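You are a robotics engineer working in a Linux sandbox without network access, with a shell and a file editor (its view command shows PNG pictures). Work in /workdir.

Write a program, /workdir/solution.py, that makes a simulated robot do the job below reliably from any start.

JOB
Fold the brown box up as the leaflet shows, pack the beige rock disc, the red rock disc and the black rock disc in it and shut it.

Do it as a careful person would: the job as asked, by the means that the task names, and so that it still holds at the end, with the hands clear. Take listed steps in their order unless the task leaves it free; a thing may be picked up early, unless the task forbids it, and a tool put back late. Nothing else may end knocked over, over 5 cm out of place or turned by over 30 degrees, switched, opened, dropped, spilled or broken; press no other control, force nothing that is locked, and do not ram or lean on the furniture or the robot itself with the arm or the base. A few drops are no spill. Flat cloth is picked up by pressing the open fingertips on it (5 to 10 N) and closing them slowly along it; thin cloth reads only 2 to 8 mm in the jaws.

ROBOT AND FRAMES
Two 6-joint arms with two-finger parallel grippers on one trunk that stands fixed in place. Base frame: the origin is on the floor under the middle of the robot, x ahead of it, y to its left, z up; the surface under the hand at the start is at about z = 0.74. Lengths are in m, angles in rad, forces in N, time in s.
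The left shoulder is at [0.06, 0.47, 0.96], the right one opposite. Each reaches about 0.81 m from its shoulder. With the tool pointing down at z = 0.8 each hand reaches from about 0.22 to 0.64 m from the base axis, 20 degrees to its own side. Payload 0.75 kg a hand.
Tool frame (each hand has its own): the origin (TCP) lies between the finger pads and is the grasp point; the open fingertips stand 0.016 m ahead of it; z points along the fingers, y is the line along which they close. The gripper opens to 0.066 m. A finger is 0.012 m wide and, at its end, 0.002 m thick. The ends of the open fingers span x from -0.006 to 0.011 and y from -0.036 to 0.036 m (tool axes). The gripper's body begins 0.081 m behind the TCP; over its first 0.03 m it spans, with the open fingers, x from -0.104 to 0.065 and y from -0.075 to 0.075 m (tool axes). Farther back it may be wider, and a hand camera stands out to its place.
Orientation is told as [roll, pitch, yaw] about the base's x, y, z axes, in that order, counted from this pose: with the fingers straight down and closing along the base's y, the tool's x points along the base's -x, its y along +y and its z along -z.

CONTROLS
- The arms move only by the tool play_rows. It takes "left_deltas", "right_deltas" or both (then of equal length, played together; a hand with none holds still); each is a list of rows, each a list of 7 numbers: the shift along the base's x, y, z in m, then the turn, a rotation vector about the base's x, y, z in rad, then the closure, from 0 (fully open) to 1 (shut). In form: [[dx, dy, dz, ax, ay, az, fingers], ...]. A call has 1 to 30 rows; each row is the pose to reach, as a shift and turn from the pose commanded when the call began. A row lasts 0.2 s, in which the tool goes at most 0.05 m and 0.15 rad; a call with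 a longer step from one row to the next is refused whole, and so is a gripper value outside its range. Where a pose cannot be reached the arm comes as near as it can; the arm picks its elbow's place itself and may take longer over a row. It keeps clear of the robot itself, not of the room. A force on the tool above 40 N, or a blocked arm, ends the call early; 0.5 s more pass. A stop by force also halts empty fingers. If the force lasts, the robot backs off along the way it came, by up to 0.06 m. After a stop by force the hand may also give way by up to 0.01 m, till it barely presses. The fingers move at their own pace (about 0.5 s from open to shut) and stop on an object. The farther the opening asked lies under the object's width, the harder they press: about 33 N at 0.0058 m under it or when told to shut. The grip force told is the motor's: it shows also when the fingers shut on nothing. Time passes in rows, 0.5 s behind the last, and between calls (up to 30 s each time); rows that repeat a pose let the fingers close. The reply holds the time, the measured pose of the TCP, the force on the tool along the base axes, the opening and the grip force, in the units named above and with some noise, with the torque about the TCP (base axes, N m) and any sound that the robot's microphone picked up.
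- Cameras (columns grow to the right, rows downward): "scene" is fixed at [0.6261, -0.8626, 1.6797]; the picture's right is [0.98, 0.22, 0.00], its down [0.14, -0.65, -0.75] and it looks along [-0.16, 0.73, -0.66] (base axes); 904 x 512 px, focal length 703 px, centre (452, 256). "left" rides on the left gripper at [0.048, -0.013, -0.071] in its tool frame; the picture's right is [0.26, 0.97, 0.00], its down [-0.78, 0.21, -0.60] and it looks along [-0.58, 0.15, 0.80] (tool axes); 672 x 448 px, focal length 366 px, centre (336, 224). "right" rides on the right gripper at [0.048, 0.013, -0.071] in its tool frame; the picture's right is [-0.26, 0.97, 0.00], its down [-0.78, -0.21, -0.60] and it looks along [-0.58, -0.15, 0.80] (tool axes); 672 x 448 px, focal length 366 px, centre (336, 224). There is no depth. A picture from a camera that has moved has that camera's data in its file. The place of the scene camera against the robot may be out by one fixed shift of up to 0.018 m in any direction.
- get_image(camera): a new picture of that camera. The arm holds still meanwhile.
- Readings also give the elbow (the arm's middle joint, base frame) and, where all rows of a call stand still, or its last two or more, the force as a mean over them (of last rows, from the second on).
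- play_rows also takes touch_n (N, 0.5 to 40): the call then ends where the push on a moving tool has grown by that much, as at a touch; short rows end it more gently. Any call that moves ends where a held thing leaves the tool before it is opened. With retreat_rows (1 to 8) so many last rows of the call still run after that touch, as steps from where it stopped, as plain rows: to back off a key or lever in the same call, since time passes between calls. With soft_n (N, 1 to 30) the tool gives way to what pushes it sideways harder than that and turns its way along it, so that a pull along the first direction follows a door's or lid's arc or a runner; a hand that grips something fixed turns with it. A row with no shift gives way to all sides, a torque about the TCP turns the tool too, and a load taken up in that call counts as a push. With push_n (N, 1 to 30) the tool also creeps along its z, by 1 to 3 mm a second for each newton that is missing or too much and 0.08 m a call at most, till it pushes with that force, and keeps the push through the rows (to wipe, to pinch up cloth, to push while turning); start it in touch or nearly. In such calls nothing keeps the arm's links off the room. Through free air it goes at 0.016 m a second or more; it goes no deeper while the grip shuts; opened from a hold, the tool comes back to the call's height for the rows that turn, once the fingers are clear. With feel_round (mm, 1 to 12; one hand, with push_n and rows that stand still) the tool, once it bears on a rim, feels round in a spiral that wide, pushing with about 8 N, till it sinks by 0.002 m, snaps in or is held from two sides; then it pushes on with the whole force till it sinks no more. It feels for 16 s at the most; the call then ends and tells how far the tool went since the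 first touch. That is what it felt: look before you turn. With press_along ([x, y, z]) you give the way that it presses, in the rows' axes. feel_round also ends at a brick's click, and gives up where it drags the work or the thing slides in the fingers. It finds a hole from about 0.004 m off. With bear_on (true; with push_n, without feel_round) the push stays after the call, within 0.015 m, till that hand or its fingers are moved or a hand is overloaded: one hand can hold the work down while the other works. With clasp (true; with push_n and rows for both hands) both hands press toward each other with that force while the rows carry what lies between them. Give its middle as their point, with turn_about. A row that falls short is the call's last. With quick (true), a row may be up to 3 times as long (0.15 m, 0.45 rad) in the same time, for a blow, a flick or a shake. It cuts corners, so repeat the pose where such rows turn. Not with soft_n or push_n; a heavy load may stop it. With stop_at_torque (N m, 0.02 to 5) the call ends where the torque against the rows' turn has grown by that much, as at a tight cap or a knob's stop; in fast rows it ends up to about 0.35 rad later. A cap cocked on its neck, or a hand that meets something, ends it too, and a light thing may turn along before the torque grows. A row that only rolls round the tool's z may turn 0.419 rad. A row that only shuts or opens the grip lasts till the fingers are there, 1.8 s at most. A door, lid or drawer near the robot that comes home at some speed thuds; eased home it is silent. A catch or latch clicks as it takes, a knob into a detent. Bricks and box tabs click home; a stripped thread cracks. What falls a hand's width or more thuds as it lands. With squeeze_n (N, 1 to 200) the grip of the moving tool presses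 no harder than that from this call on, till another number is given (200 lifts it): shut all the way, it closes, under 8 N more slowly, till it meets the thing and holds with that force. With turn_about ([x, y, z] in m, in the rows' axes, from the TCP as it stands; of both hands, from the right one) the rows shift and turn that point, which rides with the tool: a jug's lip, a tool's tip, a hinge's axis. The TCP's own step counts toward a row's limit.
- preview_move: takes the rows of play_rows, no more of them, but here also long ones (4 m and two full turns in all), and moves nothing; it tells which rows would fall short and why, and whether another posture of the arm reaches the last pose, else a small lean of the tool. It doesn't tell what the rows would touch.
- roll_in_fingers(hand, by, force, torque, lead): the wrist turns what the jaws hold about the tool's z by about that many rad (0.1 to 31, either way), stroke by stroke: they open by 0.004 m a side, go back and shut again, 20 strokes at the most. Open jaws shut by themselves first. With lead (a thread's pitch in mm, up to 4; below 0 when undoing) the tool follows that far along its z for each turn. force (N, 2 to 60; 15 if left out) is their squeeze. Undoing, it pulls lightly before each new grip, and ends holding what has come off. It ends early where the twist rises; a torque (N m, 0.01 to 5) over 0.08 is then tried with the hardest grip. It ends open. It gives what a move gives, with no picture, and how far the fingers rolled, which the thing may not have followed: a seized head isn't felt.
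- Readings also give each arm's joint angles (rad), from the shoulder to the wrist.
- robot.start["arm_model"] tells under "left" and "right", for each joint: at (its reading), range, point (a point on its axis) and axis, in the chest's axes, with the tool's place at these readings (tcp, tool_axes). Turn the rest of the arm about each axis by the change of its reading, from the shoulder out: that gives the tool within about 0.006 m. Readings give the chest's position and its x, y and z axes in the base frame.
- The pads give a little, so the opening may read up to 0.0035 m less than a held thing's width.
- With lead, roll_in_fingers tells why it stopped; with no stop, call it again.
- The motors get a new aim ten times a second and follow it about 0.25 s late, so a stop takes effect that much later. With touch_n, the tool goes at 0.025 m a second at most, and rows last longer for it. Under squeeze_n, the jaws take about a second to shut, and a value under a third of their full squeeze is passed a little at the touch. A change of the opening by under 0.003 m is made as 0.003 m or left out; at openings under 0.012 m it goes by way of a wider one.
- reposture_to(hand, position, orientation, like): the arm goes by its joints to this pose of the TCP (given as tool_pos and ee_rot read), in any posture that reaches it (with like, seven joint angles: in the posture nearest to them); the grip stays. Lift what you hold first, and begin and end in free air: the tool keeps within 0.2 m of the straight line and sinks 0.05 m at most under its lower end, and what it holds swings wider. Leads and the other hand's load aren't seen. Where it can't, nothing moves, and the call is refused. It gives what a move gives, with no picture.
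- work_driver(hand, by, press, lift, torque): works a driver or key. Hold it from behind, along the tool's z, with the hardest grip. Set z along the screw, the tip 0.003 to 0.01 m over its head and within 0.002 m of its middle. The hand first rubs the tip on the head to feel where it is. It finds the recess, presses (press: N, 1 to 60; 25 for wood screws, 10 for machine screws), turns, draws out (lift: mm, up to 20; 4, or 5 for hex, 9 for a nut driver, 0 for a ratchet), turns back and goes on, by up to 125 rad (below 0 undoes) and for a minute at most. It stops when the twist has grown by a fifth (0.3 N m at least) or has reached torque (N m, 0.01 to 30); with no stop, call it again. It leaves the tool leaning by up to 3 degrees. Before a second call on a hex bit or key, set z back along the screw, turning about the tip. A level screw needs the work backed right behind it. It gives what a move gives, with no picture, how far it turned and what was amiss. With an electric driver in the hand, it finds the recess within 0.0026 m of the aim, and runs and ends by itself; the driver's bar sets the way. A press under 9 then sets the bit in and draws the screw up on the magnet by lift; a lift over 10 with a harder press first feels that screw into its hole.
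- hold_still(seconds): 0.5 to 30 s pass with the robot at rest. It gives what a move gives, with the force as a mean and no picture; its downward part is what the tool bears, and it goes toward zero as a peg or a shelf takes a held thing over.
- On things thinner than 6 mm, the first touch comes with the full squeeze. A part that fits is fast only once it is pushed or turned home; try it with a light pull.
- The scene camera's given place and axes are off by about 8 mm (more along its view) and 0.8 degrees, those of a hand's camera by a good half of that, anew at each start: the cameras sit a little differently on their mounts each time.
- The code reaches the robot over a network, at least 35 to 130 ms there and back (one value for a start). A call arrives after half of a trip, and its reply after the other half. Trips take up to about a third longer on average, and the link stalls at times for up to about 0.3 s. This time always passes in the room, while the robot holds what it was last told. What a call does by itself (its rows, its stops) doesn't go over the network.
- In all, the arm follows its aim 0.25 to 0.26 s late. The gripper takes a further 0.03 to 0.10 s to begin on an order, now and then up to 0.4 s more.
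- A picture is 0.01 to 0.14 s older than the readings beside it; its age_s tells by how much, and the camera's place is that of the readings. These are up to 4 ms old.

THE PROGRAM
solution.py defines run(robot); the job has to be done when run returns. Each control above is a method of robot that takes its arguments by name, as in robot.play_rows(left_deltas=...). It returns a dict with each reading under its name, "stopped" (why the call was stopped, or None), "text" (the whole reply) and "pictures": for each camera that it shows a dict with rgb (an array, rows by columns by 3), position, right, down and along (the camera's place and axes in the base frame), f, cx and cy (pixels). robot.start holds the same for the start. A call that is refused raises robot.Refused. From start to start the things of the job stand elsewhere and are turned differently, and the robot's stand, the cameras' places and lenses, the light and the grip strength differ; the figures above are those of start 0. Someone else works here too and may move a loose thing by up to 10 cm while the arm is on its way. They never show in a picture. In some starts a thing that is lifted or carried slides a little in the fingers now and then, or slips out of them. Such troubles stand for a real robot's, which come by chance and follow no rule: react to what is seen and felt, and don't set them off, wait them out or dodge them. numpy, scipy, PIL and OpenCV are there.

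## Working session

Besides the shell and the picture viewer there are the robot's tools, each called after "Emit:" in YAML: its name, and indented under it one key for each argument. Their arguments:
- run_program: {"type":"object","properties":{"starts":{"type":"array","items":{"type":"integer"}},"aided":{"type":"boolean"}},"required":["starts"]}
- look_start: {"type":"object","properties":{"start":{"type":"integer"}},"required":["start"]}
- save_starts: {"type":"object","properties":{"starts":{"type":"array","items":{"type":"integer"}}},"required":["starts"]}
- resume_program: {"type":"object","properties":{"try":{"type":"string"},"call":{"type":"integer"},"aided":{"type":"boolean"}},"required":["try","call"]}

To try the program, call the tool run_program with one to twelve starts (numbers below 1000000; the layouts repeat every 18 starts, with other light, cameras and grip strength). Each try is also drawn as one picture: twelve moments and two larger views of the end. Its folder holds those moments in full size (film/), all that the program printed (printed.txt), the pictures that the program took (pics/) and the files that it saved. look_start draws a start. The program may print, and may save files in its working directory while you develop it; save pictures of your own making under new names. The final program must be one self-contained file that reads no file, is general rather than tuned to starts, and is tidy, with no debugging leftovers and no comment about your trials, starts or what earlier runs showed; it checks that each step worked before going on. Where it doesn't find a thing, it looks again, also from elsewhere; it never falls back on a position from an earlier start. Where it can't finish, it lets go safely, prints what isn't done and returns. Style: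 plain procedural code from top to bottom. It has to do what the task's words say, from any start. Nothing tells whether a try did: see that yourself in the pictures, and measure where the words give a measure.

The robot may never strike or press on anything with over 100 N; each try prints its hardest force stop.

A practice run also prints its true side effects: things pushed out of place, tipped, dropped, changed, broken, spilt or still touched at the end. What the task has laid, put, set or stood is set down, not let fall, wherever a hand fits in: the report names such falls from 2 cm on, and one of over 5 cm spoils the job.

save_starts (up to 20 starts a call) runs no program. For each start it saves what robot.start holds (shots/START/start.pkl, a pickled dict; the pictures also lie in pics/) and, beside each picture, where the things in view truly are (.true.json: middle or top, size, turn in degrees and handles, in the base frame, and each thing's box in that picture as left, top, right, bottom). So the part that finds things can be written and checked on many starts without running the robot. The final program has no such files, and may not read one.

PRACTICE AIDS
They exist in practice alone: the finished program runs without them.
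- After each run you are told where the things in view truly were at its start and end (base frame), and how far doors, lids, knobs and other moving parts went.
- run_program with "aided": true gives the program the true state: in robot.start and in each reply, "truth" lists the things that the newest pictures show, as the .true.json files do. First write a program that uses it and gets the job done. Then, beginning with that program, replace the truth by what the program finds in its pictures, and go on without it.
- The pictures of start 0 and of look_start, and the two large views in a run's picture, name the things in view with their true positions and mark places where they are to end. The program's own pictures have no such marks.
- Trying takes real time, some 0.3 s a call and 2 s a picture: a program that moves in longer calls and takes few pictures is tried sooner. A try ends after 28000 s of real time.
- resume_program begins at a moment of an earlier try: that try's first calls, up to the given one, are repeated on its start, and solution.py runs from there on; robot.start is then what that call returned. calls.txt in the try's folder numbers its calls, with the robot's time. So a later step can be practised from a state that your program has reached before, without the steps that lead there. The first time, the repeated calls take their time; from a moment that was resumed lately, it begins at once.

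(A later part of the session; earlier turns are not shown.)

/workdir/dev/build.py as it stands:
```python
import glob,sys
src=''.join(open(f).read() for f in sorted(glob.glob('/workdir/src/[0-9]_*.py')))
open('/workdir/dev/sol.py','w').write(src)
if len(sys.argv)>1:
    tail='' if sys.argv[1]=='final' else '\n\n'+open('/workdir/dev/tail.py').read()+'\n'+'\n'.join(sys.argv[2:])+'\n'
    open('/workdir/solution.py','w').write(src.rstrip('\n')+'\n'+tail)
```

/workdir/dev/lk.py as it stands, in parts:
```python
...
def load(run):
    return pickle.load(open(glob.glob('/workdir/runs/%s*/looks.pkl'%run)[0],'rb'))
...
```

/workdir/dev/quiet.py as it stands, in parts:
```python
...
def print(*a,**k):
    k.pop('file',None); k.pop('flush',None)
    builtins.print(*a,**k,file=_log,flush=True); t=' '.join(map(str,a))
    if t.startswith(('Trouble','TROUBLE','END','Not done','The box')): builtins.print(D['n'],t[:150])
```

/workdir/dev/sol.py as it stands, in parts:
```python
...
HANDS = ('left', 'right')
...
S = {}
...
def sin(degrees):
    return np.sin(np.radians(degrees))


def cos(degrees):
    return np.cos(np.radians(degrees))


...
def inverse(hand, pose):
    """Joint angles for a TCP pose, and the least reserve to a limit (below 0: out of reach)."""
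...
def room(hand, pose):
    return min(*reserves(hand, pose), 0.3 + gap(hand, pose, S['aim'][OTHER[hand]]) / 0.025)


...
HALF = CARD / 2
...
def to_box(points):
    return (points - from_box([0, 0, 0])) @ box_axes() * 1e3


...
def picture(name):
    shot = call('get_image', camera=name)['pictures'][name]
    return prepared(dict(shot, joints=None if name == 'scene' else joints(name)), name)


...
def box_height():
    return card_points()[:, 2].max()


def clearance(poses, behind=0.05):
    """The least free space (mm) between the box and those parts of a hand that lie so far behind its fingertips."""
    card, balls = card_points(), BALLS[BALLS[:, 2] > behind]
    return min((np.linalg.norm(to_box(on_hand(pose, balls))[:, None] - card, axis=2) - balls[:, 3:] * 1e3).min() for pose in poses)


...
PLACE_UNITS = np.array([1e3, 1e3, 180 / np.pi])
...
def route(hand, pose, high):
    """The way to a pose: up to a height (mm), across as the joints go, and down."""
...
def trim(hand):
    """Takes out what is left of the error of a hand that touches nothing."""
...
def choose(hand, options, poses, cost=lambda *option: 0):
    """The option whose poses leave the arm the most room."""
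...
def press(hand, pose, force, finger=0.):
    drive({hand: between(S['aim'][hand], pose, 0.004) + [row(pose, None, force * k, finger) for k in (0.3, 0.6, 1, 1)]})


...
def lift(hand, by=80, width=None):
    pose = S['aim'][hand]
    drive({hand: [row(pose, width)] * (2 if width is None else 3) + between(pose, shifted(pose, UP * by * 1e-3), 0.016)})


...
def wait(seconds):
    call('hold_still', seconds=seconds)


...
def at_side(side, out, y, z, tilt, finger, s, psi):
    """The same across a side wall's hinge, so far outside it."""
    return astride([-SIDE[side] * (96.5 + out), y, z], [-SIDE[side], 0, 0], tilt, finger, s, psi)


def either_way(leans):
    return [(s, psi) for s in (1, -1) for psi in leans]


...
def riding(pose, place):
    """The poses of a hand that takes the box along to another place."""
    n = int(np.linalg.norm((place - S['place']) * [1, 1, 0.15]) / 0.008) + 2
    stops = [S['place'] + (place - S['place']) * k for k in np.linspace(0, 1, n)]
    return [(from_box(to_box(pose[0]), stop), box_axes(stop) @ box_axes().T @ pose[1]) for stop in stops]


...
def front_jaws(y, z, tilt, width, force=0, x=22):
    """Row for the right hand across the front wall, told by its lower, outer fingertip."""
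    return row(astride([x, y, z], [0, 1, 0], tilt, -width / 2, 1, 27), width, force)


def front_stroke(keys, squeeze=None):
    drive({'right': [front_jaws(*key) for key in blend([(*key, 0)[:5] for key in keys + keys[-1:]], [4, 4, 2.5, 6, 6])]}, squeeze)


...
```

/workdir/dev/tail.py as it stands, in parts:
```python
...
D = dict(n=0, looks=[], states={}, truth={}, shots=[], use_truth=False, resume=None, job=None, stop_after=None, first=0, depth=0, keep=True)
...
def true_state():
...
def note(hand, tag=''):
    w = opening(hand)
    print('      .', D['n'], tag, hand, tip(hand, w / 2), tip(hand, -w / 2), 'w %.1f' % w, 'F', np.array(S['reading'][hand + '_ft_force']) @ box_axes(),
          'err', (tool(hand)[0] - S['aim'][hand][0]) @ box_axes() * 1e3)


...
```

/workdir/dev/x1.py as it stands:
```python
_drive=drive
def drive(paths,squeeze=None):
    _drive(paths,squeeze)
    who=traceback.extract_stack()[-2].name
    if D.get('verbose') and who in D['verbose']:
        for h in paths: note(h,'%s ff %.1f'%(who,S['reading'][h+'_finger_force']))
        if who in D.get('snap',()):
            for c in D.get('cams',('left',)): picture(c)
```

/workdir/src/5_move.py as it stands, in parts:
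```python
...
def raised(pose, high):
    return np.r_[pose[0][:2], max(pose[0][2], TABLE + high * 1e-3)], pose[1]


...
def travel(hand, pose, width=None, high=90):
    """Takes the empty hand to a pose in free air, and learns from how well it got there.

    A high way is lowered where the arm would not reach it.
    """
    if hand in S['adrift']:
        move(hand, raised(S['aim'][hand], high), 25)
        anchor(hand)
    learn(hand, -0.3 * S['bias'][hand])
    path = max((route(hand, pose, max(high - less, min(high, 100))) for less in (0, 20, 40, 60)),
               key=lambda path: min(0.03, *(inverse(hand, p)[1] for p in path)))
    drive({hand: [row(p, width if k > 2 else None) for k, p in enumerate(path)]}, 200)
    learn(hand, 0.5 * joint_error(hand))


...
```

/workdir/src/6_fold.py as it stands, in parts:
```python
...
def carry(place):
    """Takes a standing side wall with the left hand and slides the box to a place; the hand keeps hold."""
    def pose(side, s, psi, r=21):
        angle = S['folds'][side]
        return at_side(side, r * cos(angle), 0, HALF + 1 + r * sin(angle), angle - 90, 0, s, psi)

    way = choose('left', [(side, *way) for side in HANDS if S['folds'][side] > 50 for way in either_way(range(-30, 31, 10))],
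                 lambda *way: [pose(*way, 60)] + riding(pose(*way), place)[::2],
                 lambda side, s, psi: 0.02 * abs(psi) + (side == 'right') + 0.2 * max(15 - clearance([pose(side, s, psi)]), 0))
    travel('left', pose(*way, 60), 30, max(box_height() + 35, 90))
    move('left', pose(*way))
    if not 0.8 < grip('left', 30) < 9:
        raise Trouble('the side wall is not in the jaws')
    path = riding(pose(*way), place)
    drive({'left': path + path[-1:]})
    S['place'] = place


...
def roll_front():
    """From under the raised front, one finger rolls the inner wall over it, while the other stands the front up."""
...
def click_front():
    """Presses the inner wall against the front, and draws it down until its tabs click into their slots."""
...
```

```bash
cd /workdir; grep -n -A14 "fold_lid()" runs/120_start114/log.txt | head -30 | cut -c1-220; echo; grep -n -B2 -A200 "fold_front()" runs/120_start118/log.txt | head -90 | cut -c1-220; echo; grep -B14 -A14 "passed its limit at 40 N (the readings are from after the stop); the commanded pose is now the measured one \[" runs/120_start121/log.txt | cut -c1-220
```

```text
82:346 t=712 fold_lid()
83-348 t=718 carry([0.32, 0.105, -26.002],)
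84-Trouble while folding the wings and the flap: a pose is out of the left arm's reach
85-348 t=718 withdraw()
86-    354 look moved [ 0.1  0.2 -0.1] err [ 8.   0.5 -0.4]  cpu 0.4
87:354 t=725 fold_lid()
88-355 t=725 carry([0.32, 0.105, -26.002],)
89-Trouble while folding the wings and the flap: a pose is out of the left arm's reach
90-355 t=725 withdraw()
91-    360 look moved [-0.1  0.   0.2] err [ 8.   0.6 -0.2]  cpu 0.4
92:360 t=729 fold_lid()
93-361 t=729 carry([0.32, 0.105, -26.002],)
94-Trouble while folding the wings and the flap: a pose is out of the left arm's reach
95-361 t=729 withdraw()
96-    366 look moved [0.2 0.  0.1] err [ 8.1  0.6 -0.1]  cpu 0.4
97:366 t=734 fold_lid()
98-367 t=734 carry([0.32, 0.105, -26.002],)
99-Trouble while folding the wings and the flap: a pose is out of the left arm's reach
100-367 t=734 withdraw()
101-    372 look moved [-0.2  0.1 -0. ] err [ 8.   0.7 -0.1]  cpu 0.4
102:372 t=738 fold_lid()
103-373 t=738 carry([0.32, 0.105, -26.002],)
104-Trouble while folding the wings and the flap: a pose is out of the left arm's reach
105-373 t=738 withdraw()
106-    378 look moved [0.1 0.1 0.1] err [ 8.1  0.7 -0. ]  cpu 0.4
107:378 t=743 fold_lid()
108-379 t=743 carry([0.32, 0.105, -26.002],)
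109-Trouble while folding the wings and the flap: a pose is out of the left arm's reach
110-379 t=743 withdraw()
111-Not done: folding the wings and the flap, packing the discs, shutting the box

50-    226 look moved [-4.4  2.5  1.3] err [-1.9 -3.5 -0.5] right 87, right front ear 88 cpu 0.6
51-    229 look moved [-0.   0.3 -0.1] err [-2.  -3.1 -0.6]  cpu 0.4
52:229 t=466 fold_front()
53-229 t=466 raise_front()
54-230 t=466 carry([0.325, 0.06, -26.002],)
55-      grip left 2.0 [ 0.3  0.5 -1.2]
56-    236 look moved [-0.5  1.4 -0.1] err [-2.5 -2.8 -0.2] left 92 cpu 0.5
57-    246 look moved [-0.4  1.2 -0.7] err [-3.1 -1.4 -0.5] inner 2, top 2, front 2 cpu 0.4
58-246 t=493 hold('left', (-10, 24), [(-80, 25)], 34, 14)
59-    253 look moved [ 1.5 -1.3  0.2] err [-2.  -2.7 -0.2] top 0, front 28 cpu 0.9
60-253 t=518 roll_front()
61-      >> 255 play_rows stopped in row 30 (right hand): the held thing left the tool; the commanded pose is now the measured one []
62-      >> 256 play_rows stopped in row 9 (right hand): the held thing left the tool; the commanded pose is now the measured one []
63-259 t=545 click_front()
64-Trouble while folding the front wall: the tabs did not click
65-265 t=562 withdraw()
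66-276 t=580 overlook('left', [0.326, 0.061, 0.74], np.float64(0.2558318423562631))
67-    279 look moved [ 43.  -89.5   4.5] err [-3.5 -0.2 -0.2] inner 64(+6), top 56(-6), front 51, right 92 cpu 50.2 [0.05, 0.05, 0.04, 0.03, 0.04, 0.04, 0.04, 0.04, 0.78, 0.78, 0.94, 0.81]
68:279 t=583 fold_front()
69-280 t=583 carry([0.325, 0.06, -26.002],)
70-      grip left 2.0 [ 1.6 -0.2  0.5]
71-    287 look moved [-1.3 -4.3 -0.7] err [-2.3 -3.3 -0. ]  cpu 0.4
72-288 t=626 hold('left', (-10, 24), [(-80, 25)], 34, 14)
73-297 t=648 roll_front()
74-302 t=672 click_front()
75-Trouble while folding the front wall: the inner wall did not come down
76-304 t=676 withdraw()
77-311 t=690 overlook('left', [0.324, 0.056, 0.74], np.float64(0.25877362791182285))
78-    314 look moved [2.3 0.6 0.5] err [-2.  -3.3 -0.2] top 40(+6) cpu 8.5 [0.96, 0.78, 0.98, 0.81]
79:314 t=693 fold_front()
80-315 t=693 hold('left', (-10, 24), [(-80, 25)], 34, 14)
81-324 t=718 roll_front()
82-      >> 326 play_rows stopped in row 30 (right hand): the held thing left the tool; the commanded pose is now the measured one []
83-329 t=743 click_front()
84-Trouble while folding the front wall: the inner wall did not come down
85-331 t=747 withdraw()
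86-342 t=766 overlook('left', [0.329, 0.063, 0.74], np.float64(0.2681331310731051))
87-    345 look moved [5.4 4.4 1.1] err [-2.4 -3.4 -0.2] top 37(+6) cpu 7.9 [0.98, 0.79, 0.98, 0.81]
88:345 t=769 fold_front()
89-346 t=769 hold('left', (-10, 24), [(-80, 25)], 34, 14)
90-355 t=793 roll_front()
91-360 t=818 click_front()
92-Trouble while folding the front wall: the inner wall did not come down
93-362 t=822 withdraw()
94-369 t=838 overlook('left', [0.335, 0.069, 0.74], np.float64(0.2699686828861343))
95-    372 look moved [5.6 2.1 1.5] err [-2.4 -3.5 -0.1] top 33(+5) cpu 7.3 [0.98, 0.79, 0.98, 0.8]
96:372 t=841 fold_front()
97-373 t=841 hold('left', (-10, 24), [(-80, 25)], 34, 14)
98-379 t=861 roll_front()
99-384 t=885 click_front()
100-Trouble while folding the front wall: the inner wall did not come down
101-386 t=889 withdraw()
102-393 t=905 overlook('left', [0.341, 0.072, 0.74], np.float64(0.271804252148208))
103-    396 look moved [7.9 2.3 1.6] err [-2.2 -3.8 -0.1]  cpu 7.4 [0.98, 0.84, 0.99, 0.81]
104:396 t=908 fold_front()
105-397 t=908 carry([0.325, 0.06, -26.002],)
106-      grip left 2.0 [ 0.7 -0.6 -0.7]
107-    404 look moved [-0.1  0.6 -0.2] err [-2.1 -3.2 -0.3]  cpu 0.4
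108-405 t=928 hold('left', (-10, 24), [(-80, 25)], 34, 14)
109-414 t=943 roll_front()
110-419 t=968 click_front()
111-Trouble while folding the front wall: the inner wall did not come down
112-421 t=972 withdraw()
113-Not done: folding the front wall, folding the back wall, folding the wings and the flap, packing the discs, shutting the box
114-END calls 428 t 986.7

      >> 264 play_rows stopped in row 9 (right hand): the held thing left the tool; the commanded pose is now the measured one []
267 t=557 click_front()
      >> 270 play_rows None ['heard: click, click']
    277 look moved [0.9 0.2 0.1] err [-5.  -0.1  0. ] top 81(+9), front 89, right 91, left front ear 90, left 91 cpu 0.4
    287 look moved [ 0.  -0.1 -0. ] err [-4.9 -0.2 -0. ] top 94(-4) cpu 0.4
287 t=587 fold_back()
288 t=587 take_front()
      grip right 8.5 [-0.2 -0.3 -2.1]
291 t=593 raise_lid()
      grip left 2.0 [ 0.1  0.4 -0.8]
    311 look moved [ 1.9 -2.   1.3] err [-5.  -1.2  0.2] left wing 68, back 43, left back ear 86, lid 28 cpu 1.9
311 t=643 tuck_wing('left', 168)
      >> 313 play_rows stopped in row 20 (left hand): the held thing left the tool; the commanded pose is now the measured one []
    316 look moved [ 2.5 -0.3 -1.9] err [-5.2 -1.5  0. ] left wing 91, lid 30, back 40, inner 86(+4) cpu 0.7
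      >> 317 play_rows stopped in row 2 (right hand): the force on the tool passed its limit at 40 N (the readings are from after the stop); the commanded pose is now the measured one []
Trouble while folding the back wall: stopped in row 2 (right hand): the force on the tool passed its limit at 40 N (the readings are from after the stop); the commanded pose is now the measured one
317 t=659 withdraw()
327 t=674 overlook('left', [0.367, 0.133, 0.74], np.float64(0.35440119575457774))
    330 look moved [0.1 1.4 0.1] err [-5.4 -0.8 -0.2]  cpu 2.5
330 t=678 fold_back()
    332 look moved [-0. -0.  0.] err [-5.4 -0.8 -0.2]  cpu 0.5
332 t=678 fold_lid()
333 t=678 carry([0.315, 0.095, -26.002],)
      grip left 2.0 [-0.1  0.4 -1. ]
    340 look moved [-0.2 -1.8  0.1] err [-4.7 -0.5 -0.3] right front ear 90 cpu 0.4
342 t=700 hold('right', (30, 4), [(112, 31)], 64, 20)
347 t=708 take_wing('right',)
      grip left 2.0 [-0.5  0.4 -1.2]
    358 look moved [-0.2 -1.   0. ] err [-4.6 -0.8  0. ] back 42, right wing 60 cpu 1.3
```

```bash
cd /workdir/dev; python3 build.py; cat > t99.py <<'EOF'
from lk import *
def pose(side, s, psi, r=21):
    angle = S['folds'][side]
    return at_side(side, r * cos(angle), 0, HALF + 1 + r * sin(angle), angle - 90, 0, s, psi)
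for run,n in (('120_start114',348),('120_start114',355)):
    st=pickle.load(open(f'/workdir/runs/{run}/states.pkl','rb')); S.clear(); S.update(st[n]); print(run,S['place']*[1e3,1e3,57.3], box_height())
    place=np.array([0.32,0.105,np.radians(-26)])
    opts=[(side, *way) for side in HANDS if S['folds'][side] > 50 for way in either_way(range(-30, 31, 10))]
    way = choose('left', opts,
                 lambda *way: [pose(*way, 60)] + riding(pose(*way), place)[::2],
                 lambda side, s, psi: 0.02 * abs(psi) + (side == 'right') + 0.2 * max(15 - clearance([pose(side, s, psi)]), 0))
    print(way)
    for o in opts: print(o,'%.2f'%min(room('left',p) for p in [pose(*o, 60)] + riding(pose(*o), place)[::2]),'%.0f'%clearance([pose(*o)]))
    for high in (box_height()+35,box_height()-25):
        print(high)
        for p in route('left',pose(*way,60),high):
            q,l=inverse('left',p); print(to_box(p[0]),np.round(q,2).tolist(),'%.2f'%l,'clear %.0f'%clearance([p],0))
    break
EOF
python3 t99.py; grep -B12 "fold_lid()" ../runs/120_start114/log.txt | head -14 | cut -c1-200; head -4 ../runs/120_start114/log.txt
```

```text
120_start114 [353.8  62.4 -34.2] 164.2204013533655
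('right', 1, 0)
('left', 1, -30) -1.80 16
('left', 1, -20) -0.47 26
('left', 1, -10) 0.08 22
('left', 1, 0) 0.34 -2
('left', 1, 10) 0.67 -22
('left', 1, 20) 1.03 -30
('left', 1, 30) 0.90 -20
('left', -1, -30) -1.91 11
('left', -1, -20) -0.60 22
('left', -1, -10) -0.05 32
('left', -1, 0) 0.21 25
('left', -1, 10) 0.67 6
('left', -1, 20) 0.91 -12
('left', -1, 30) 0.79 -12
('right', 1, -30) 2.69 5
('right', 1, -20) 2.71 22
('right', 1, -10) 2.22 40
('right', 1, 0) 1.07 41
('right', 1, 10) -1.83 32
('right', 1, 20) -2.73 22
('right', 1, 30) -4.95 11
('right', -1, -30) 2.65 -17
('right', -1, -20) 2.74 -30
('right', -1, -10) 2.34 -6
('right', -1, 0) 1.31 21
('right', -1, 10) -1.37 36
('right', -1, 20) -2.38 26
('right', -1, 30) -4.60 16
199.2204013533655
[-65.2 140.4 201.1] [0.49, 0.24, 1.71, 0.4, 1.25, -0.22] 0.95 clear 14
[-41.1 132.6 205.4] [0.53, 0.31, 1.58, 0.37, 1.3, -0.32] 0.90 clear 14
[-18.6 123.4 208.4] [0.56, 0.39, 1.44, 0.33, 1.36, -0.41] 0.83 clear 18
[  2.1 112.9 210.4] [0.6, 0.46, 1.31, 0.29, 1.41, -0.51] 0.76 clear 25
[ 20.8 101.2 211.4] [0.64, 0.54, 1.17, 0.26, 1.47, -0.6] 0.68 clear 36
[ 37.4  88.5 211.4] [0.67, 0.61, 1.04, 0.22, 1.52, -0.7] 0.53 clear 48
[ 51.5  75.  210.4] [0.71, 0.69, 0.9, 0.18, 1.57, -0.79] 0.38 clear 63
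[ 63.2  60.8 208.7] [0.75, 0.76, 0.77, 0.15, 1.63, -0.89] 0.25 clear 79
[ 72.2  46.1 206.2] [0.79, 0.84, 0.64, 0.11, 1.68, -0.99] 0.15 clear 97
[ 78.4  31.2 203. ] [0.82, 0.91, 0.5, 0.07, 1.74, -1.08] 0.07 clear 112
[ 81.8  16.2 199.4] [0.86, 0.99, 0.36, 0.04, 1.79, -1.18] 0.02 clear 123
[ 96.5  -3.  199.2] [0.9, 1.06, 0.23, -0.0, 1.84, -1.27] -0.16 clear 139
[ 96.5  -3.  175. ] [0.9, 1.1, 0.23, -0.0, 1.81, -1.27] -0.09 clear 118
[ 96.5  -3.  150.9] [0.9, 1.14, 0.23, -0.0, 1.77, -1.27] -0.03 clear 95
[ 96.5  -3.  126.7] [0.9, 1.13, 0.33, -0.0, 1.68, -1.27] 0.01 clear 73
[ 96.5  -3.  102.5] [0.9, 1.11, 0.46, -0.0, 1.58, -1.27] 0.05 clear 52
[96.5 -3.  78.3] [0.9, 1.12, 0.52, -0.0, 1.5, -1.27] 0.08 clear 35
[96.5 -3.  78.3] [0.9, 1.12, 0.52, -0.0, 1.5, -1.27] 0.08 clear 35
139.2204013533655
[-65.2 140.4 201.1] [0.49, 0.24, 1.71, 0.4, 1.25, -0.22] 0.95 clear 14
[-39.5 132.9 201.5] [0.53, 0.32, 1.58, 0.37, 1.29, -0.32] 0.90 clear 11
[-15.4 123.7 200.4] [0.56, 0.41, 1.44, 0.33, 1.34, -0.41] 0.82 clear 10
[  6.9 113.1 197.8] [0.6, 0.49, 1.31, 0.29, 1.39, -0.51] 0.73 clear 15
[ 27.1 101.2 193.9] [0.64, 0.57, 1.17, 0.26, 1.43, -0.6] 0.65 clear 26
[ 45.1  88.1 188.7] [0.67, 0.66, 1.04, 0.22, 1.48, -0.7] 0.53 clear 35
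[ 60.6  74.  182.4] [0.71, 0.74, 0.9, 0.18, 1.52, -0.79] 0.38 clear 49
[ 73.4  59.2 175.2] [0.75, 0.82, 0.77, 0.15, 1.57, -0.89] 0.25 clear 66
[ 83.5  43.9 167.1] [0.79, 0.91, 0.64, 0.11, 1.61, -0.99] 0.15 clear 77
[ 90.6  28.3 158.3] [0.82, 0.99, 0.5, 0.07, 1.66, -1.08] 0.07 clear 81
[ 94.6  12.6 148.9] [0.86, 1.08, 0.37, 0.04, 1.7, -1.18] 0.02 clear 90
[ 96.5  -3.  139.2] [0.9, 1.16, 0.23, -0.0, 1.75, -1.27] -0.01 clear 84
[ 96.5  -3.  118.9] [0.9, 1.12, 0.38, -0.0, 1.64, -1.27] 0.03 clear 66
[96.5 -3.  98.6] [0.9, 1.11, 0.47, -0.0, 1.56, -1.27] 0.06 clear 49
[96.5 -3.  78.3] [0.9, 1.12, 0.52, -0.0, 1.5, -1.27] 0.08 clear 35
[96.5 -3.  78.3] [0.9, 1.12, 0.52, -0.0, 1.5, -1.27] 0.08 clear 35
    301 look moved [ 0.1 -0.5  0. ] err [ 8.2  1.  -0.1] top 82(+8), front 89, right 91 cpu 0.4
    309 look moved [0.4 0.9 0.1] err [ 8.2  1.1 -0.1] top 92 cpu 0.4
309 t=632 fold_back()
310 t=632 take_front()
      grip right 8.4 [ 0.4 -1.1 -2.7]
313 t=639 raise_lid()
      grip left 1.9 [ 0.  -0.3 -0.3]
    333 look moved [ 0.4 -3.  -0.4] err [ 7.4  0.1 -0.4] left wing 68, back 43, lid 25 cpu 1.5
333 t=690 tuck_wing('left', 168)
    341 look moved [ 3.2 -1.  -1.8] err [ 8.  -0.7 -0.3] left wing 90, back 38, lid 30, inner 88 cpu 1.5
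    344 look moved [0.3 3.1 0.2] err [ 7.7  0.3 -0.3]  cpu 1.1
    346 look moved [0.1 0.  0. ] err [ 7.8  0.4 -0.3]  cpu 1.0
346 t=712 fold_lid()
348 t=718 carry([0.32, 0.105, -26.002],)
6 t=9 survey()
7 t=9 overlook('left', [0.429, 0.248, 0.74], 0.4)
calibrated {'left': array([ 0.7, -0.1,  0.2, -1.6, -2.8,  1.9]), 'right': array([-2. , -0.1, -0.3,  4.9, -0.5, -1. ])} [390.2 220.7 -46.6] [ 8.4  0.3 -0.4]
    42 look moved [ 0.1 -0.   0.1] err [ 8.6  0.4 -0.2]  cpu 0.5
```

```bash
cd /workdir; python3 dev/lk.py 120_start118 253 279 314; sed -n 1,50p runs/120_start118/log.txt | cut -c1-200; sed -n 255,278p runs/120_start118/calls.txt | cut -c1-200
```

```text
6 t=8 survey()
7 t=8 overlook('left', [0.352, 0.145, 0.74], 0.4)
calibrated {'left': array([-0.2, -0.1, -0.1,  2. ,  0.1, -0.9]), 'right': array([ 0.2, -0.3,  0.5, -1. ,  0.2, -1.7])} [317.3  98.5 -53.4] [-2.3 -2.7 -0. ]
    42 look moved [ 0.   0.1 -0. ] err [-2.5 -2.6 -0.1]  cpu 0.4
42 t=70 fold_sides()
    44 look moved [-0.   0.1 -0. ] err [-2.5 -2.5 -0.1]  cpu 0.8
45 t=70 drag([0.35, 0.1, -53.455],)
    52 look moved [-5.9 -4.8 -0. ] err [-2.3 -2.8 -0.2]  cpu 0.4
53 t=86 hold('right', (100, -75), [(140, 30), (120, 30), (100, 35), (140, 20), (120, 20), (105, 45)], 44, 14)
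58 t=96 bite_side('left', 0)
    69 look moved [ 0.1 -0.3 -0.1] err [-2.2 -3.  -0.2] left 23 cpu 0.6
69 t=116 bite_side('left', 0)
    80 look moved [ 0.1 -0.3 -0. ] err [-2.3 -3.2 -0.2] left 32 cpu 0.6
80 t=135 bite_side('left', 0)
    91 look moved [ 0.1 -0.3  0. ] err [-2.2 -3.4 -0. ] left 50 cpu 0.6
91 t=154 bite_side('left', 0)
    101 look moved [ 0.1 -0.1 -0.1] err [-2.1 -3.4 -0.1] left 76 cpu 0.6
104 t=183 carry([0.38, 0.165, -26.002],)
      grip left 2.0 [ 1.2 -0.1  0.8]
    111 look moved [ 1.2 -2.4 -0.7] err [-1.8 -3.4 -0.3]  cpu 0.4
113 t=201 hold('right', (15, -125), [(115, 48)], 50, 12)
118 t=212 bite_side('right', 0)
    127 look moved [-3.2  0.6  1.1] err [-1.8 -3.4 -0.1] right 21 cpu 0.7
127 t=229 bite_side('right', 0)
    138 look moved [ 0.2 -0.   0.1] err [-1.7 -3.4 -0.1] right 36 cpu 0.6
138 t=248 bite_side('right', 0)
    150 look moved [-0.1  0.2 -0.1] err [-2.  -3.3 -0.3] right 73 cpu 0.7
150 t=271 crease_side('left', 15)
160 t=301 overlook('left', [0.378, 0.163, 0.74], np.float64(0.25477668490010297))
    163 look moved [-0.1 -0.3 -0.1] err [-2.3 -3.6 -0.3] left 94, left front ear -34, left back ear -34 cpu 2.9
163 t=304 crease_side('right', 15)
    172 look moved [ 0.2 -0.2  0. ] err [-2.1 -3.8 -0.3] right 92, right front ear -29, right back ear -29 cpu 1.3
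    174 look moved [0.1 0.  0. ] err [-2.1 -3.7 -0.3]  cpu 0.5
174 t=329 fold_ears()
174 t=329 roll_ear('left', 'back')
      grip left 2.3 [-2.1  1.8 -1.2]
    186 look moved [-0.3  0.3  0.2] err [-2.  -3.4 -0.1] left back ear 85, left 87 cpu 1.3
186 t=358 roll_ear('right', 'back')
      grip left 2.3 [ 1.1 -0.6 -0.8]
    195 look moved [ 0.  -0.1  0.1] err [-1.9 -3.5 -0. ] right back ear 84, right 86 cpu 1.9
195 t=382 roll_ear('left', 'front')
      grip left 2.0 [-0.8  0.9 -0.4]
    204 look moved [-0.4  0.6  0.2] err [-1.8 -3.3 -0.3] left front ear 83 cpu 1.8
204 t=409 tuck_ear('left', 'front', 164)
    210 look moved [ 3.8 -1.7 -1. ] err [-1.8 -3.6 -0.3] left front ear 90 cpu 1.3
210 t=422 roll_ear('right', 'front')
      grip left 2.3 [-1.2  1.5 -2.7]
    221 look moved [ 0.5  1.4 -0.4] err [-1.9 -3.3 -0.3] right front ear 80, right 84 cpu 1.1
221 t=451 tuck_ear('right', 'front', 164)
    226 look moved [-4.4  2.5  1.3] err [-1.9 -3.5 -0.5] right 87, right front ear 88 cpu 0.6
255 533.7 s play_rows
256 536.8 s play_rows
257 537.8 s play_rows
258 543.3 s hold_still
259 544.7 s play_rows
260 547.3 s play_rows
261 548.8 s hold_still
262 552.3 s play_rows
263 555.8 s play_rows
264 558.7 s play_rows
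265 561.7 s play_rows
266 562.8 s hold_still
267 563.9 s play_rows
268 565.1 s play_rows
269 566.9 s play_rows
270 567.8 s play_rows
271 568.6 s reposture_to
272 572.4 s play_rows
273 574.3 s play_rows
274 575.8 s play_rows
275 576.6 s reposture_to
276 579.9 s play_rows
277 582.7 s play_rows
278 582.8 s get_image
```

View /workdir/v.png

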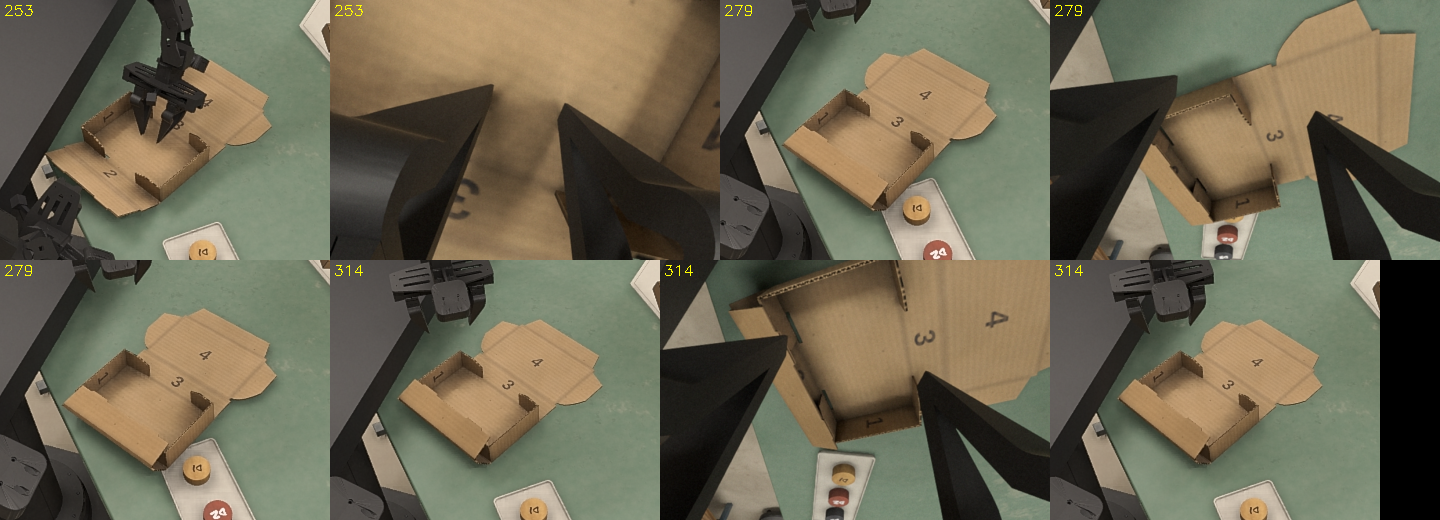

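```bash
cd /workdir; python3 - <<'EOF'
p='src/6_fold.py'; s=open(p).read()
s=s.replace('''    way = choose('left', [(side, *way) for side in HANDS if S['folds'][side] > 50 for way in either_way(range(-30, 31, 10))],
                 lambda *way: [pose(*way, 60)] + riding(pose(*way), place)[::2],''','''    high = max(box_height() + 35, 90)
    way = choose('left', [(side, *way) for side in HANDS if S['folds'][side] > 50 for way in either_way(range(-30, 31, 10))],
                 lambda *way: [raised(pose(*way, 60), high - 40), pose(*way, 60)] + riding(pose(*way), place)[::2],''')
s=s.replace("travel('left', pose(*way, 60), 30, max(box_height() + 35, 90))","travel('left', pose(*way, 60), 30, high)")
open(p,'w').write(s)
p='src/5_move.py'; s=open(p).read()
s=s.replace("for less in (0, 20, 40, 60)),","for less in range(0, 101, 20)),")
open(p,'w').write(s)
EOF
cat > dev/x4a.py <<'EOF'
D['resume']=('120_start118',253)
def job():
    _fs=front_stroke
    def fs(keys,squeeze=None):
        parts=[keys[k:k+2] for k in range(len(keys)-1)] if D['n']>=259 else [keys]
        for part in parts:
            _fs(part,squeeze)
            note('right','%s ff %.1f'%(part[-1],S['reading']['right_finger_force']))
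            if D['n']>=257:
                D['truth']={}; picture('scene'); picture('right'); p,f=true_state(); print('         ',{k:f.get(k) for k in ('front','top','inner','left','right','left front ear','right front ear')}, None if p is None else (p-S['place'])*PLACE_UNITS)
    globals()['front_stroke']=fs
    roll_front(); click_front()
D['job']=job
EOF
python3 dev/build.py dev "$(cat dev/x1.py dev/x4a.py)"
```

```text
(no output)
```

Emit:
resume_program:
  try: "120_start118"
  call: 253
  aided: true

```text
start 118: the program ran to its end; ended at 580 s after 65 calls; force stops 0; side effects: disc box is still touched; picture: runs/121_start118/film.png
truly, at the start (base frame, m): brown box middle [0.32, 0.101, 0.741], turned -53.0 degrees; rock disc middle [0.485, -0.111, 0.753], turned -156.0 degrees; brown box inside top [0.321, 0.102, 0.743], turned -53.0 degrees; rock disc middle [0.535, -0.174, 0.753], turned -141.0 degrees; rock disc middle [0.585, -0.236, 0.753], turned -126.0 degrees; brown box back wall middle [0.386, 0.151, 0.741], turned to -0.0 degrees (shut 90.0, open 0.0); disc tray middle [0.535, -0.174, 0.744], turned -141.0 degrees; brown box front wall middle [0.253, 0.051, 0.741], turned to -0.0 degrees (shut 90.0, open 0.0); brown box left side middle [0.249, 0.196, 0.741], turned to 0.0 degrees (shut 90.0, open 0.0); brown box left back ear middle [0.315, 0.245, 0.741], turned to 0.0 degrees (shut 90.0, open 0.0); brown box wall top middle [0.233, 0.037, 0.741], turned to -0.0 degrees (shut 90.0, open 0.0); brown box right side middle [0.391, 0.007, 0.741], turned to 0.0 degrees (shut 90.0, open 0.0); brown box right front ear middle [0.322, -0.044, 0.741], turned to -0.0 degrees (shut 90.0, open 0.0); brown box lid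 middle [0.448, 0.198, 0.741], turned to -0.0 degrees (shut 90.0, open 0.0); brown box right back ear middle [0.456, 0.057, 0.741], turned to 0.0 degrees (shut 90.0, open 0.0); brown box left front ear middle [0.18, 0.145, 0.741], turned to -0.0 degrees (shut 90.0, open 0.0)
truly, at the end (base frame, m): brown box middle [0.328, 0.064, 0.741], turned -26.0 degrees; rock disc middle [0.485, -0.111, 0.753], turned -156.0 degrees; brown box inside top [0.329, 0.065, 0.743], turned -26.0 degrees; rock disc middle [0.535, -0.174, 0.753], turned -141.0 degrees; rock disc middle [0.585, -0.236, 0.753], turned -126.0 degrees; brown box wall top middle [0.302, 0.011, 0.785], turned to 82.1 degrees (shut 90.0, open 0.0); brown box back wall middle [0.365, 0.138, 0.741], turned to 0.0 degrees (shut 90.0, open 0.0); brown box inner wall middle [0.304, 0.015, 0.764], turned to 96.9 degrees (shut 90.0, open 0.0); brown box front wall middle [0.301, 0.008, 0.763], turned to 89.4 degrees (shut 90.0, open 0.0); brown box left back ear middle [0.291, 0.15, 0.762], turned to 84.8 degrees (shut 90.0, open 0.0); brown box left side middle [0.243, 0.106, 0.763], turned to 91.7 degrees (shut 90.0, open 0.0); brown box right back ear middle [0.42, 0.086, 0.762], turned to 84.1 degrees (shut 90.0, open 0.0); brown box right side middle [0.414, 0.021, 0.763], turned to 91.7 degrees (shut 90.0, open 0.0); brown box lid middle [0.4, 0.208, 0.742], turned to 0.3 degrees (shut 90.0, open 0.0); brown box right lid wing middle [0.498, 0.163, 0.742], turned to 0.0 degrees (shut 90.0, open 0.0); brown box lid flap middle [0.433, 0.274, 0.742], turned to 0.0 degrees (shut 90.0, open 0.0)
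truly, parts that move: brown box back wall turns from 90 (shut) to 0 (open) degrees: -0 at the start, -0.2 to 0.9 on the way, 0 at the end; brown box front wall turns from 90 (shut) to 0 (open) degrees: -0 at the start, -1.7 to 90.6 on the way, 89.4 at the end; brown box left side turns from 90 (shut) to 0 (open) degrees: 0 at the start, 0 to 159.4 on the way, 91.7 at the end; brown box left back ear turns from 90 (shut) to 0 (open) degrees: 0 at the start, -68.7 to 153.1 on the way, 84.8 at the end; brown box wall top turns from 90 (shut) to 0 (open) degrees: -0 at the start, -0.2 to 99 on the way, 82.1 at the end; brown box right side turns from 90 (shut) to 0 (open) degrees: 0 at the start, 0 to 158.1 on the way, 91.7 at the end; brown box right front ear turns from 90 (shut) to 0 (open) degrees: -0 at the start, -61.3 to 141.9 on the way, 87.8 at the end; brown box lid turns from 90 (shut) to 0 (open) degrees: -0 at the start, -0 to 0.7 on the way, 0.3 at the end
 [ 19.9 -61.8  13. ] w 9.6 F [0.1 1.8 6.7] err [-2.   0.9 -1. ]
          {'front': 89.8, 'top': 69.7, 'inner': 108.4, 'left': 91.8, 'right': 91.7, 'left front ear': None, 'right front ear': None} [2.8 2.7 0.2]
      . 295 (-62, 9, 0, 8, 12) ff 13.1 right [ 20.2 -51.7   9. ] [ 20.2 -61.6   9. ] w 9.9 F [-0.7 -0.6 19.1] err [-1.7  1.3 -0. ]
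          {'front': 89.8, 'top': 69.7, 'inner': 108.6, 'left': 91.8, 'right': 91.7, 'left front ear': None, 'right front ear': None} [2.8 2.7 0.2]
      . 298 (-64.5, 5, 0, 15) ff 0.0 right [ 20.5 -48.    6.7] [ 20.4 -62.8   6.6] w 14.8 F [-1.9 -7.3  1.5] err [-1.5  1.5  1.7]
          {'front': 89.7, 'top': 69.7, 'inner': 108.6, 'left': 91.8, 'right': 91.7, 'left front ear': None, 'right front ear': None} [2.8 2.7 0.2]
      . 301 (-64.5, 18, 0, 15, -3) ff 0.4 right [ 19.8 -47.1  19.6] [ 19.8 -61.9  19.5] w 14.8 F [ 2.5 10.6 -3.9] err [-2.1  2.5  1.5]
          {'front': 89.7, 'top': 69.7, 'inner': 108.4, 'left': 91.8, 'right': 91.7, 'left front ear': None, 'right front ear': None} [2.8 2.7 0.2]
      . 304 (-62, 14, 0, 8) ff 14.1 right [ 20.  -52.3  18.5] [ 20.  -61.6  18.5] w 9.3 F [ -2.  -10.6  12.5] err [-1.8  1.1  4.4]
          {'front': 90.4, 'top': 68.8, 'inner': 109.3, 'left': 91.8, 'right': 91.7, 'left front ear': None, 'right front ear': None} [2.8 2.7 0.2]
      >> 307 play_rows None ['heard: click, click']
      . 307 (-62, 9, 0, 8, 12) ff 14.6 right [ 20.3 -52.2  10.9] [ 20.2 -61.5  10.8] w 9.3 F [ 0.4 -0.1 19.9] err [-1.7  1.   1.8]
          {'front': 89.5, 'top': 82.4, 'inner': 98.2, 'left': 91.7, 'right': 91.7, 'left front ear': None, 'right front ear': None} [2.8 2.7 0.2]
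      . 310 (-75, 9, 0, 33) ff 0.0 right [ 20.  -40.6  11.9] [ 20.  -73.1  11.8] w 32.5 F [ 1.6  4.7 -0.7] err [-1.9  1.7  2.8]
          {'front': 89.4, 'top': 82.1, 'inner': 96.9, 'left': 91.7, 'right': 91.7, 'left front ear': None, 'right front ear': None} [2.8 2.7 0.2]
      . 313 (-75, 9, 0, 33) ff 0.1 right [ 20.  -40.6  11.9] [ 20.  -73.1  11.8] w 32.5 F [ 0.4  4.6 -0.8] err [-1.9  1.7  2.8]
          {'front': 89.4, 'top': 82.1, 'inner': 96.9, 'left': 91.7, 'right': 91.7, 'left front ear': None, 'right front ear': None} [2.8 2.7 0.2]
      . 316 (-75, 60, 0, 33) ff 0.1 right [ 20.4 -43.8  54.6] [ 20.5 -76.3  54.9] w 32.5 F [ 1.   3.4 -3.6] err [-1.5 -1.4 -5.3]
          {'front': 89.4, 'top': 82.1, 'inner': 96.9, 'left': 91.7, 'right': 91.7, 'left front ear': None, 'right front ear': None} [2.8 2.7 0.2]
END calls 318 t 579.4
```

```bash
cd /workdir; cat runs/121_start118/printed.txt | head -48 | cut -c1-210; ls runs/121_start118/pics | head -30; for f in runs/1{05,09,14,20}_start*/; do g=$f/log.txt; [ -f $g ] || g=$f/printed.txt; echo $f $(grep -E "click_front|click'|click," $g | sed 's/.*>> \([0-9]*\).*heard/\1 heard/; s/t=[0-9]* //' | tr '\n' ' '); done
```

```text
253 t=518 roll_front()
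      >> 255 play_rows stopped in row 30 (right hand): the held thing left the tool; the commanded pose is now the measured one []
      . 256 (-62.8, 11, 6.5, 26) ff 4.2 right [ 21.2 -34.6  17. ] [ 20.9 -61.1  14. ] w 26.7 F [-1.3 -9.4  7.4] err [-0.9  1.9  2.9]
      . 258 (-67, 12, 2, 38, 3) ff 1.1 right [ 21.6 -28.7   9.1] [ 21.6 -67.3   7.9] w 38.6 F [-0.8 -6.1  3.4] err [-0.4  0.  -4.1]
          {'front': 89.9, 'top': 98.1, 'inner': 46.5, 'left': 91.8, 'right': 91.8, 'left front ear': None, 'right front ear': None} [2.6 3.1 0.5]
260 t=542 click_front()
      . 261 (-67, 4, 0, 38, 10) ff 0.1 right [ 21.7 -29.1   2.8] [ 22.  -66.2   2.7] w 37.1 F [ -1.4 -11.2  17.9] err [-0.1  0.4 -1.3]
          {'front': 89.6, 'top': 97.8, 'inner': 47.5, 'left': 91.8, 'right': 91.8, 'left front ear': None, 'right front ear': None} [2.6 3.1 0.5]
      . 264 (-62.5, 4, 0, 29, 6) ff 11.5 right [ 21.6 -30.1   3.2] [ 21.8 -61.7   3. ] w 31.6 F [ 1.9  5.1 -2.2] err [-0.4  2.1 -0.9]
          {'front': 88.5, 'top': 97.7, 'inner': 48.4, 'left': 91.8, 'right': 91.8, 'left front ear': None, 'right front ear': None} [2.6 3.1 0.5]
      . 267 (-62.5, 4, 0, 14, 4) ff 20.1 right [ 20.9 -42.    3.3] [ 21.1 -62.    3. ] w 20.0 F [ 2.8 15.2 -0.2] err [-1.1  3.4 -0.8]
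          {'front': 88.4, 'top': 81.6, 'inner': 83.9, 'left': 91.8, 'right': 91.7, 'left front ear': None, 'right front ear': None} [2.6 2.7 0.3]
      . 270 (-62.5, 4, 0, 8, 4) ff 14.9 right [ 21.2 -50.4   4.4] [ 21.3 -61.1   4.2] w 10.7 F [2.9 6.1 2.5] err [-0.8  2.6  0.3]
          {'front': 89.7, 'top': 69.9, 'inner': 107.2, 'left': 91.8, 'right': 91.7, 'left front ear': None, 'right front ear': None} [2.6 2.7 0.3]
      . 274 (-64.5, 5, 0, 15) ff 0.1 right [ 21.  -47.3   6.8] [ 20.9 -63.5   6.7] w 16.2 F [0.1 0.6 0.7] err [-1.   1.5  1.7]
          {'front': 89.7, 'top': 69.9, 'inner': 107.8, 'left': 91.8, 'right': 91.7, 'left front ear': None, 'right front ear': None} [2.6 2.7 0.3]
      . 277 (-64.5, 18, 0, 15, -3) ff 0.1 right [ 20.3 -45.6  19.1] [ 20.1 -61.8  19.1] w 16.2 F [ 1.6  8.5 -4.2] err [-1.7  3.2  1. ]
          {'front': 89.7, 'top': 69.9, 'inner': 107.7, 'left': 91.8, 'right': 91.7, 'left front ear': None, 'right front ear': None} [2.6 2.7 0.3]
      . 280 (-62, 14, 0, 8) ff 8.9 right [ 19.5 -51.5  18.6] [ 19.5 -61.1  18.6] w 9.6 F [ 0.1 -7.2 12.7] err [-2.4  1.7  4.5]
          {'front': 90.0, 'top': 69.5, 'inner': 108.2, 'left': 91.8, 'right': 91.7, 'left front ear': None, 'right front ear': None} [2.8 2.7 0.2]
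      . 283 (-62, 9, 0, 8, 12) ff 11.3 right [ 21.7 -51.3   4.4] [ 21.6 -61.2   4.4] w 9.9 F [-0.4  3.  15.4] err [-0.4  1.7 -4.6]
          {'front': 89.8, 'top': 69.8, 'inner': 108.4, 'left': 91.8, 'right': 91.7, 'left front ear': None, 'right front ear': None} [2.8 2.7 0.2]
      . 286 (-64.5, 5, 0, 15) ff 0.1 right [ 20.9 -49.3   5.3] [ 20.9 -64.4   5.4] w 15.1 F [-2.7 -6.6  2. ] err [-1.1  0.2  0.4]
          {'front': 89.7, 'top': 69.7, 'inner': 108.3, 'left': 91.8, 'right': 91.7, 'left front ear': None, 'right front ear': None} [2.8 2.7 0.2]
      . 289 (-64.5, 18, 0, 15, -3) ff 0.2 right [ 19.4 -48.9  16.1] [ 19.4 -64.   16.1] w 15.1 F [-0.5  1.  -3.6] err [-2.5  0.6 -2. ]
          {'front': 89.7, 'top': 69.8, 'inner': 108.2, 'left': 91.8, 'right': 91.7, 'left front ear': None, 'right front ear': None} [2.8 2.7 0.2]
      . 292 (-62, 14, 0, 8) ff 11.1 right [ 19.9 -52.2  13. ] [ 19.9 -61.8  13. ] w 9.6 F [0.1 1.8 6.7] err [-2.   0.9 -1. ]
          {'front': 89.8, 'top': 69.7, 'inner': 108.4, 'left': 91.8, 'right': 91.7, 'left front ear': None, 'right front ear': None} [2.8 2.7 0.2]
      . 295 (-62, 9, 0, 8, 12) ff 13.1 right [ 20.2 -51.7   9. ] [ 20.2 -61.6   9. ] w 9.9 F [-0.7 -0.6 19.1] err [-1.7  1.3 -0. ]
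          {'front': 89.8, 'top': 69.7, 'inner': 108.6, 'left': 91.8, 'right': 91.7, 'left front ear': None, 'right front ear': None} [2.8 2.7 0.2]
      . 298 (-64.5, 5, 0, 15) ff 0.0 right [ 20.5 -48.    6.7] [ 20.4 -62.8   6.6] w 14.8 F [-1.9 -7.3  1.5] err [-1.5  1.5  1.7]
          {'front': 89.7, 'top': 69.7, 'inner': 108.6, 'left': 91.8, 'right': 91.7, 'left front ear': None, 'right front ear': None} [2.8 2.7 0.2]
      . 301 (-64.5, 18, 0, 15, -3) ff 0.4 right [ 19.8 -47.1  19.6] [ 19.8 -61.9  19.5] w 14.8 F [ 2.5 10.6 -3.9] err [-2.1  2.5  1.5]
          {'front': 89.7, 'top': 69.7, 'inner': 108.4, 'left': 91.8, 'right': 91.7, 'left front ear': None, 'right front ear': None} [2.8 2.7 0.2]
      . 304 (-62, 14, 0, 8) ff 14.1 right [ 20.  -52.3  18.5] [ 20.  -61.6  18.5] w 9.3 F [ -2.  -10.6  12.5] err [-1.8  1.1  4.4]
          {'front': 90.4, 'top': 68.8, 'inner': 109.3, 'left': 91.8, 'right': 91.7, 'left front ear': None, 'right front ear': None} [2.8 2.7 0.2]
      >> 307 play_rows None ['heard: click, click']
      . 307 (-62, 9, 0, 8, 12) ff 14.6 right [ 20.3 -52.2  10.9] [ 20.2 -61.5  10.8] w 9.3 F [ 0.4 -0.1 19.9] err [-1.7  1.   1.8]
          {'front': 89.5, 'top': 82.4, 'inner': 98.2, 'left': 91.7, 'right': 91.7, 'left front ear': None, 'right front ear': None} [2.8 2.7 0.2]
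      . 310 (-75, 9, 0, 33) ff 0.0 right [ 20.  -40.6  11.9] [ 20.  -73.1  11.8] w 32.5 F [ 1.6  4.7 -0.7] err [-1.9  1.7  2.8]
          {'front': 89.4, 'top': 82.1, 'inner': 96.9, 'left': 91.7, 'right': 91.7, 'left front ear': None, 'right front ear': None} [2.8 2.7 0.2]
      . 313 (-75, 9, 0, 33) ff 0.1 right [ 20.  -40.6  11.9] [ 20.  -73.1  11.8] w 32.5 F [ 0.4  4.6 -0.8] err [-1.9  1.7  2.8]
          {'front': 89.4, 'top': 82.1, 'inner': 96.9, 'left': 91.7, 'right': 91.7, 'left front ear': None, 'right front ear': None} [2.8 2.7 0.2]
      . 316 (-75, 60, 0, 33) ff 0.1 right [ 20.4 -43.8  54.6] [ 20.5 -76.3  54.9] w 32.5 F [ 1.   3.4 -3.6] err [-1.5 -1.4 -5.3]
          {'front': 89.4, 'top': 82.1, 'inner': 96.9, 'left': 91.7, 'right': 91.7, 'left front ear': None, 'right front ear': None} [2.8 2.7 0.2]
END calls 318 t 579.4
295_left.json
295_left.png
302_scene.json
302_scene.png
303_right.json
303_right.png
305_scene.json
305_scene.png
306_right.json
306_right.png
308_scene.json
308_scene.png
309_right.json
309_right.png
311_scene.json
311_scene.png
312_right.json
312_right.png
314_scene.json
314_scene.png
315_right.json
315_right.png
318_scene.json
318_scene.png
319_right.json
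319_right.png
321_scene.json
321_scene.png
322_right.json
322_right.png
runs/105_start18/ 281 click_front() 284 heard: click, click']
runs/105_start21/ 263 click_front() 266 heard: click, click']
runs/105_start26/ 298 click_front() 301 heard: click, click']
runs/105_start32/
runs/109_start109/ 268 click_front() 271 heard: click, click']
runs/109_start141/ 300 click_front() 303 heard: click, click']
runs/109_start32/ 253 click_front() 257 heard: click, click']
runs/114_start110/ 316 click_front() 319 heard: click, click']
runs/114_start113/ 257 click_front() 260 heard: click, click']
runs/114_start115/ 256 click_front() 259 heard: click, click']
runs/114_start117/ 368 click_front() 372 heard: click, click']
runs/120_start114/ 293 click_front() 296 heard: click, click']
runs/120_start118/ 259 click_front() 302 click_front() 329 click_front() 360 click_front() 384 click_front() 419 click_front()
runs/120_start119/ 259 click_front() 263 heard: click, click']
runs/120_start121/ 267 click_front() 270 heard: click, click']
```

```bash
cd /workdir; cat > dev/x4a.py <<'EOF'
D['resume']=('120_start118',259)
def show(tag):
    note('right',tag); D['truth']={}; picture('scene'); picture('right'); p,f=true_state(); print('         ',{k:f.get(k) for k in ('front','top','inner')}, None if p is None else (p-S['place'])*PLACE_UNITS)
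def job():
    front_stroke([(-67, 12, 2, 38, 3), (-67, 4, 0, 38, 10), (-62.5, 4, 0, 29, 6), (-62.5, 4, 0, 14, 4), (-62.5, 4, 0, 8, 4)])
    wait(1); show('down')
    front_stroke([(-62, 5, 0, 8), (-75, 9, 0, 33), (-75, 9, 0, 33), (-75, 62, 0, 33)], 200); show('off')
    front_stroke([(-75, 62, 0, 33),(-57,62,0,0),(-57,58,0,0)]); trim('right'); show('over')
    for f in (8,12,16,20,24):
        press('right', front_jaws(-57, 46, 0, 0)[:2], f); show('press %d'%f)
        if S['clicks']>=2: break
    lift('right',20); show('end')
D['job']=job
EOF
python3 dev/build.py dev "$(cat dev/x1.py dev/x4a.py)"
```

```text
(no output)
```

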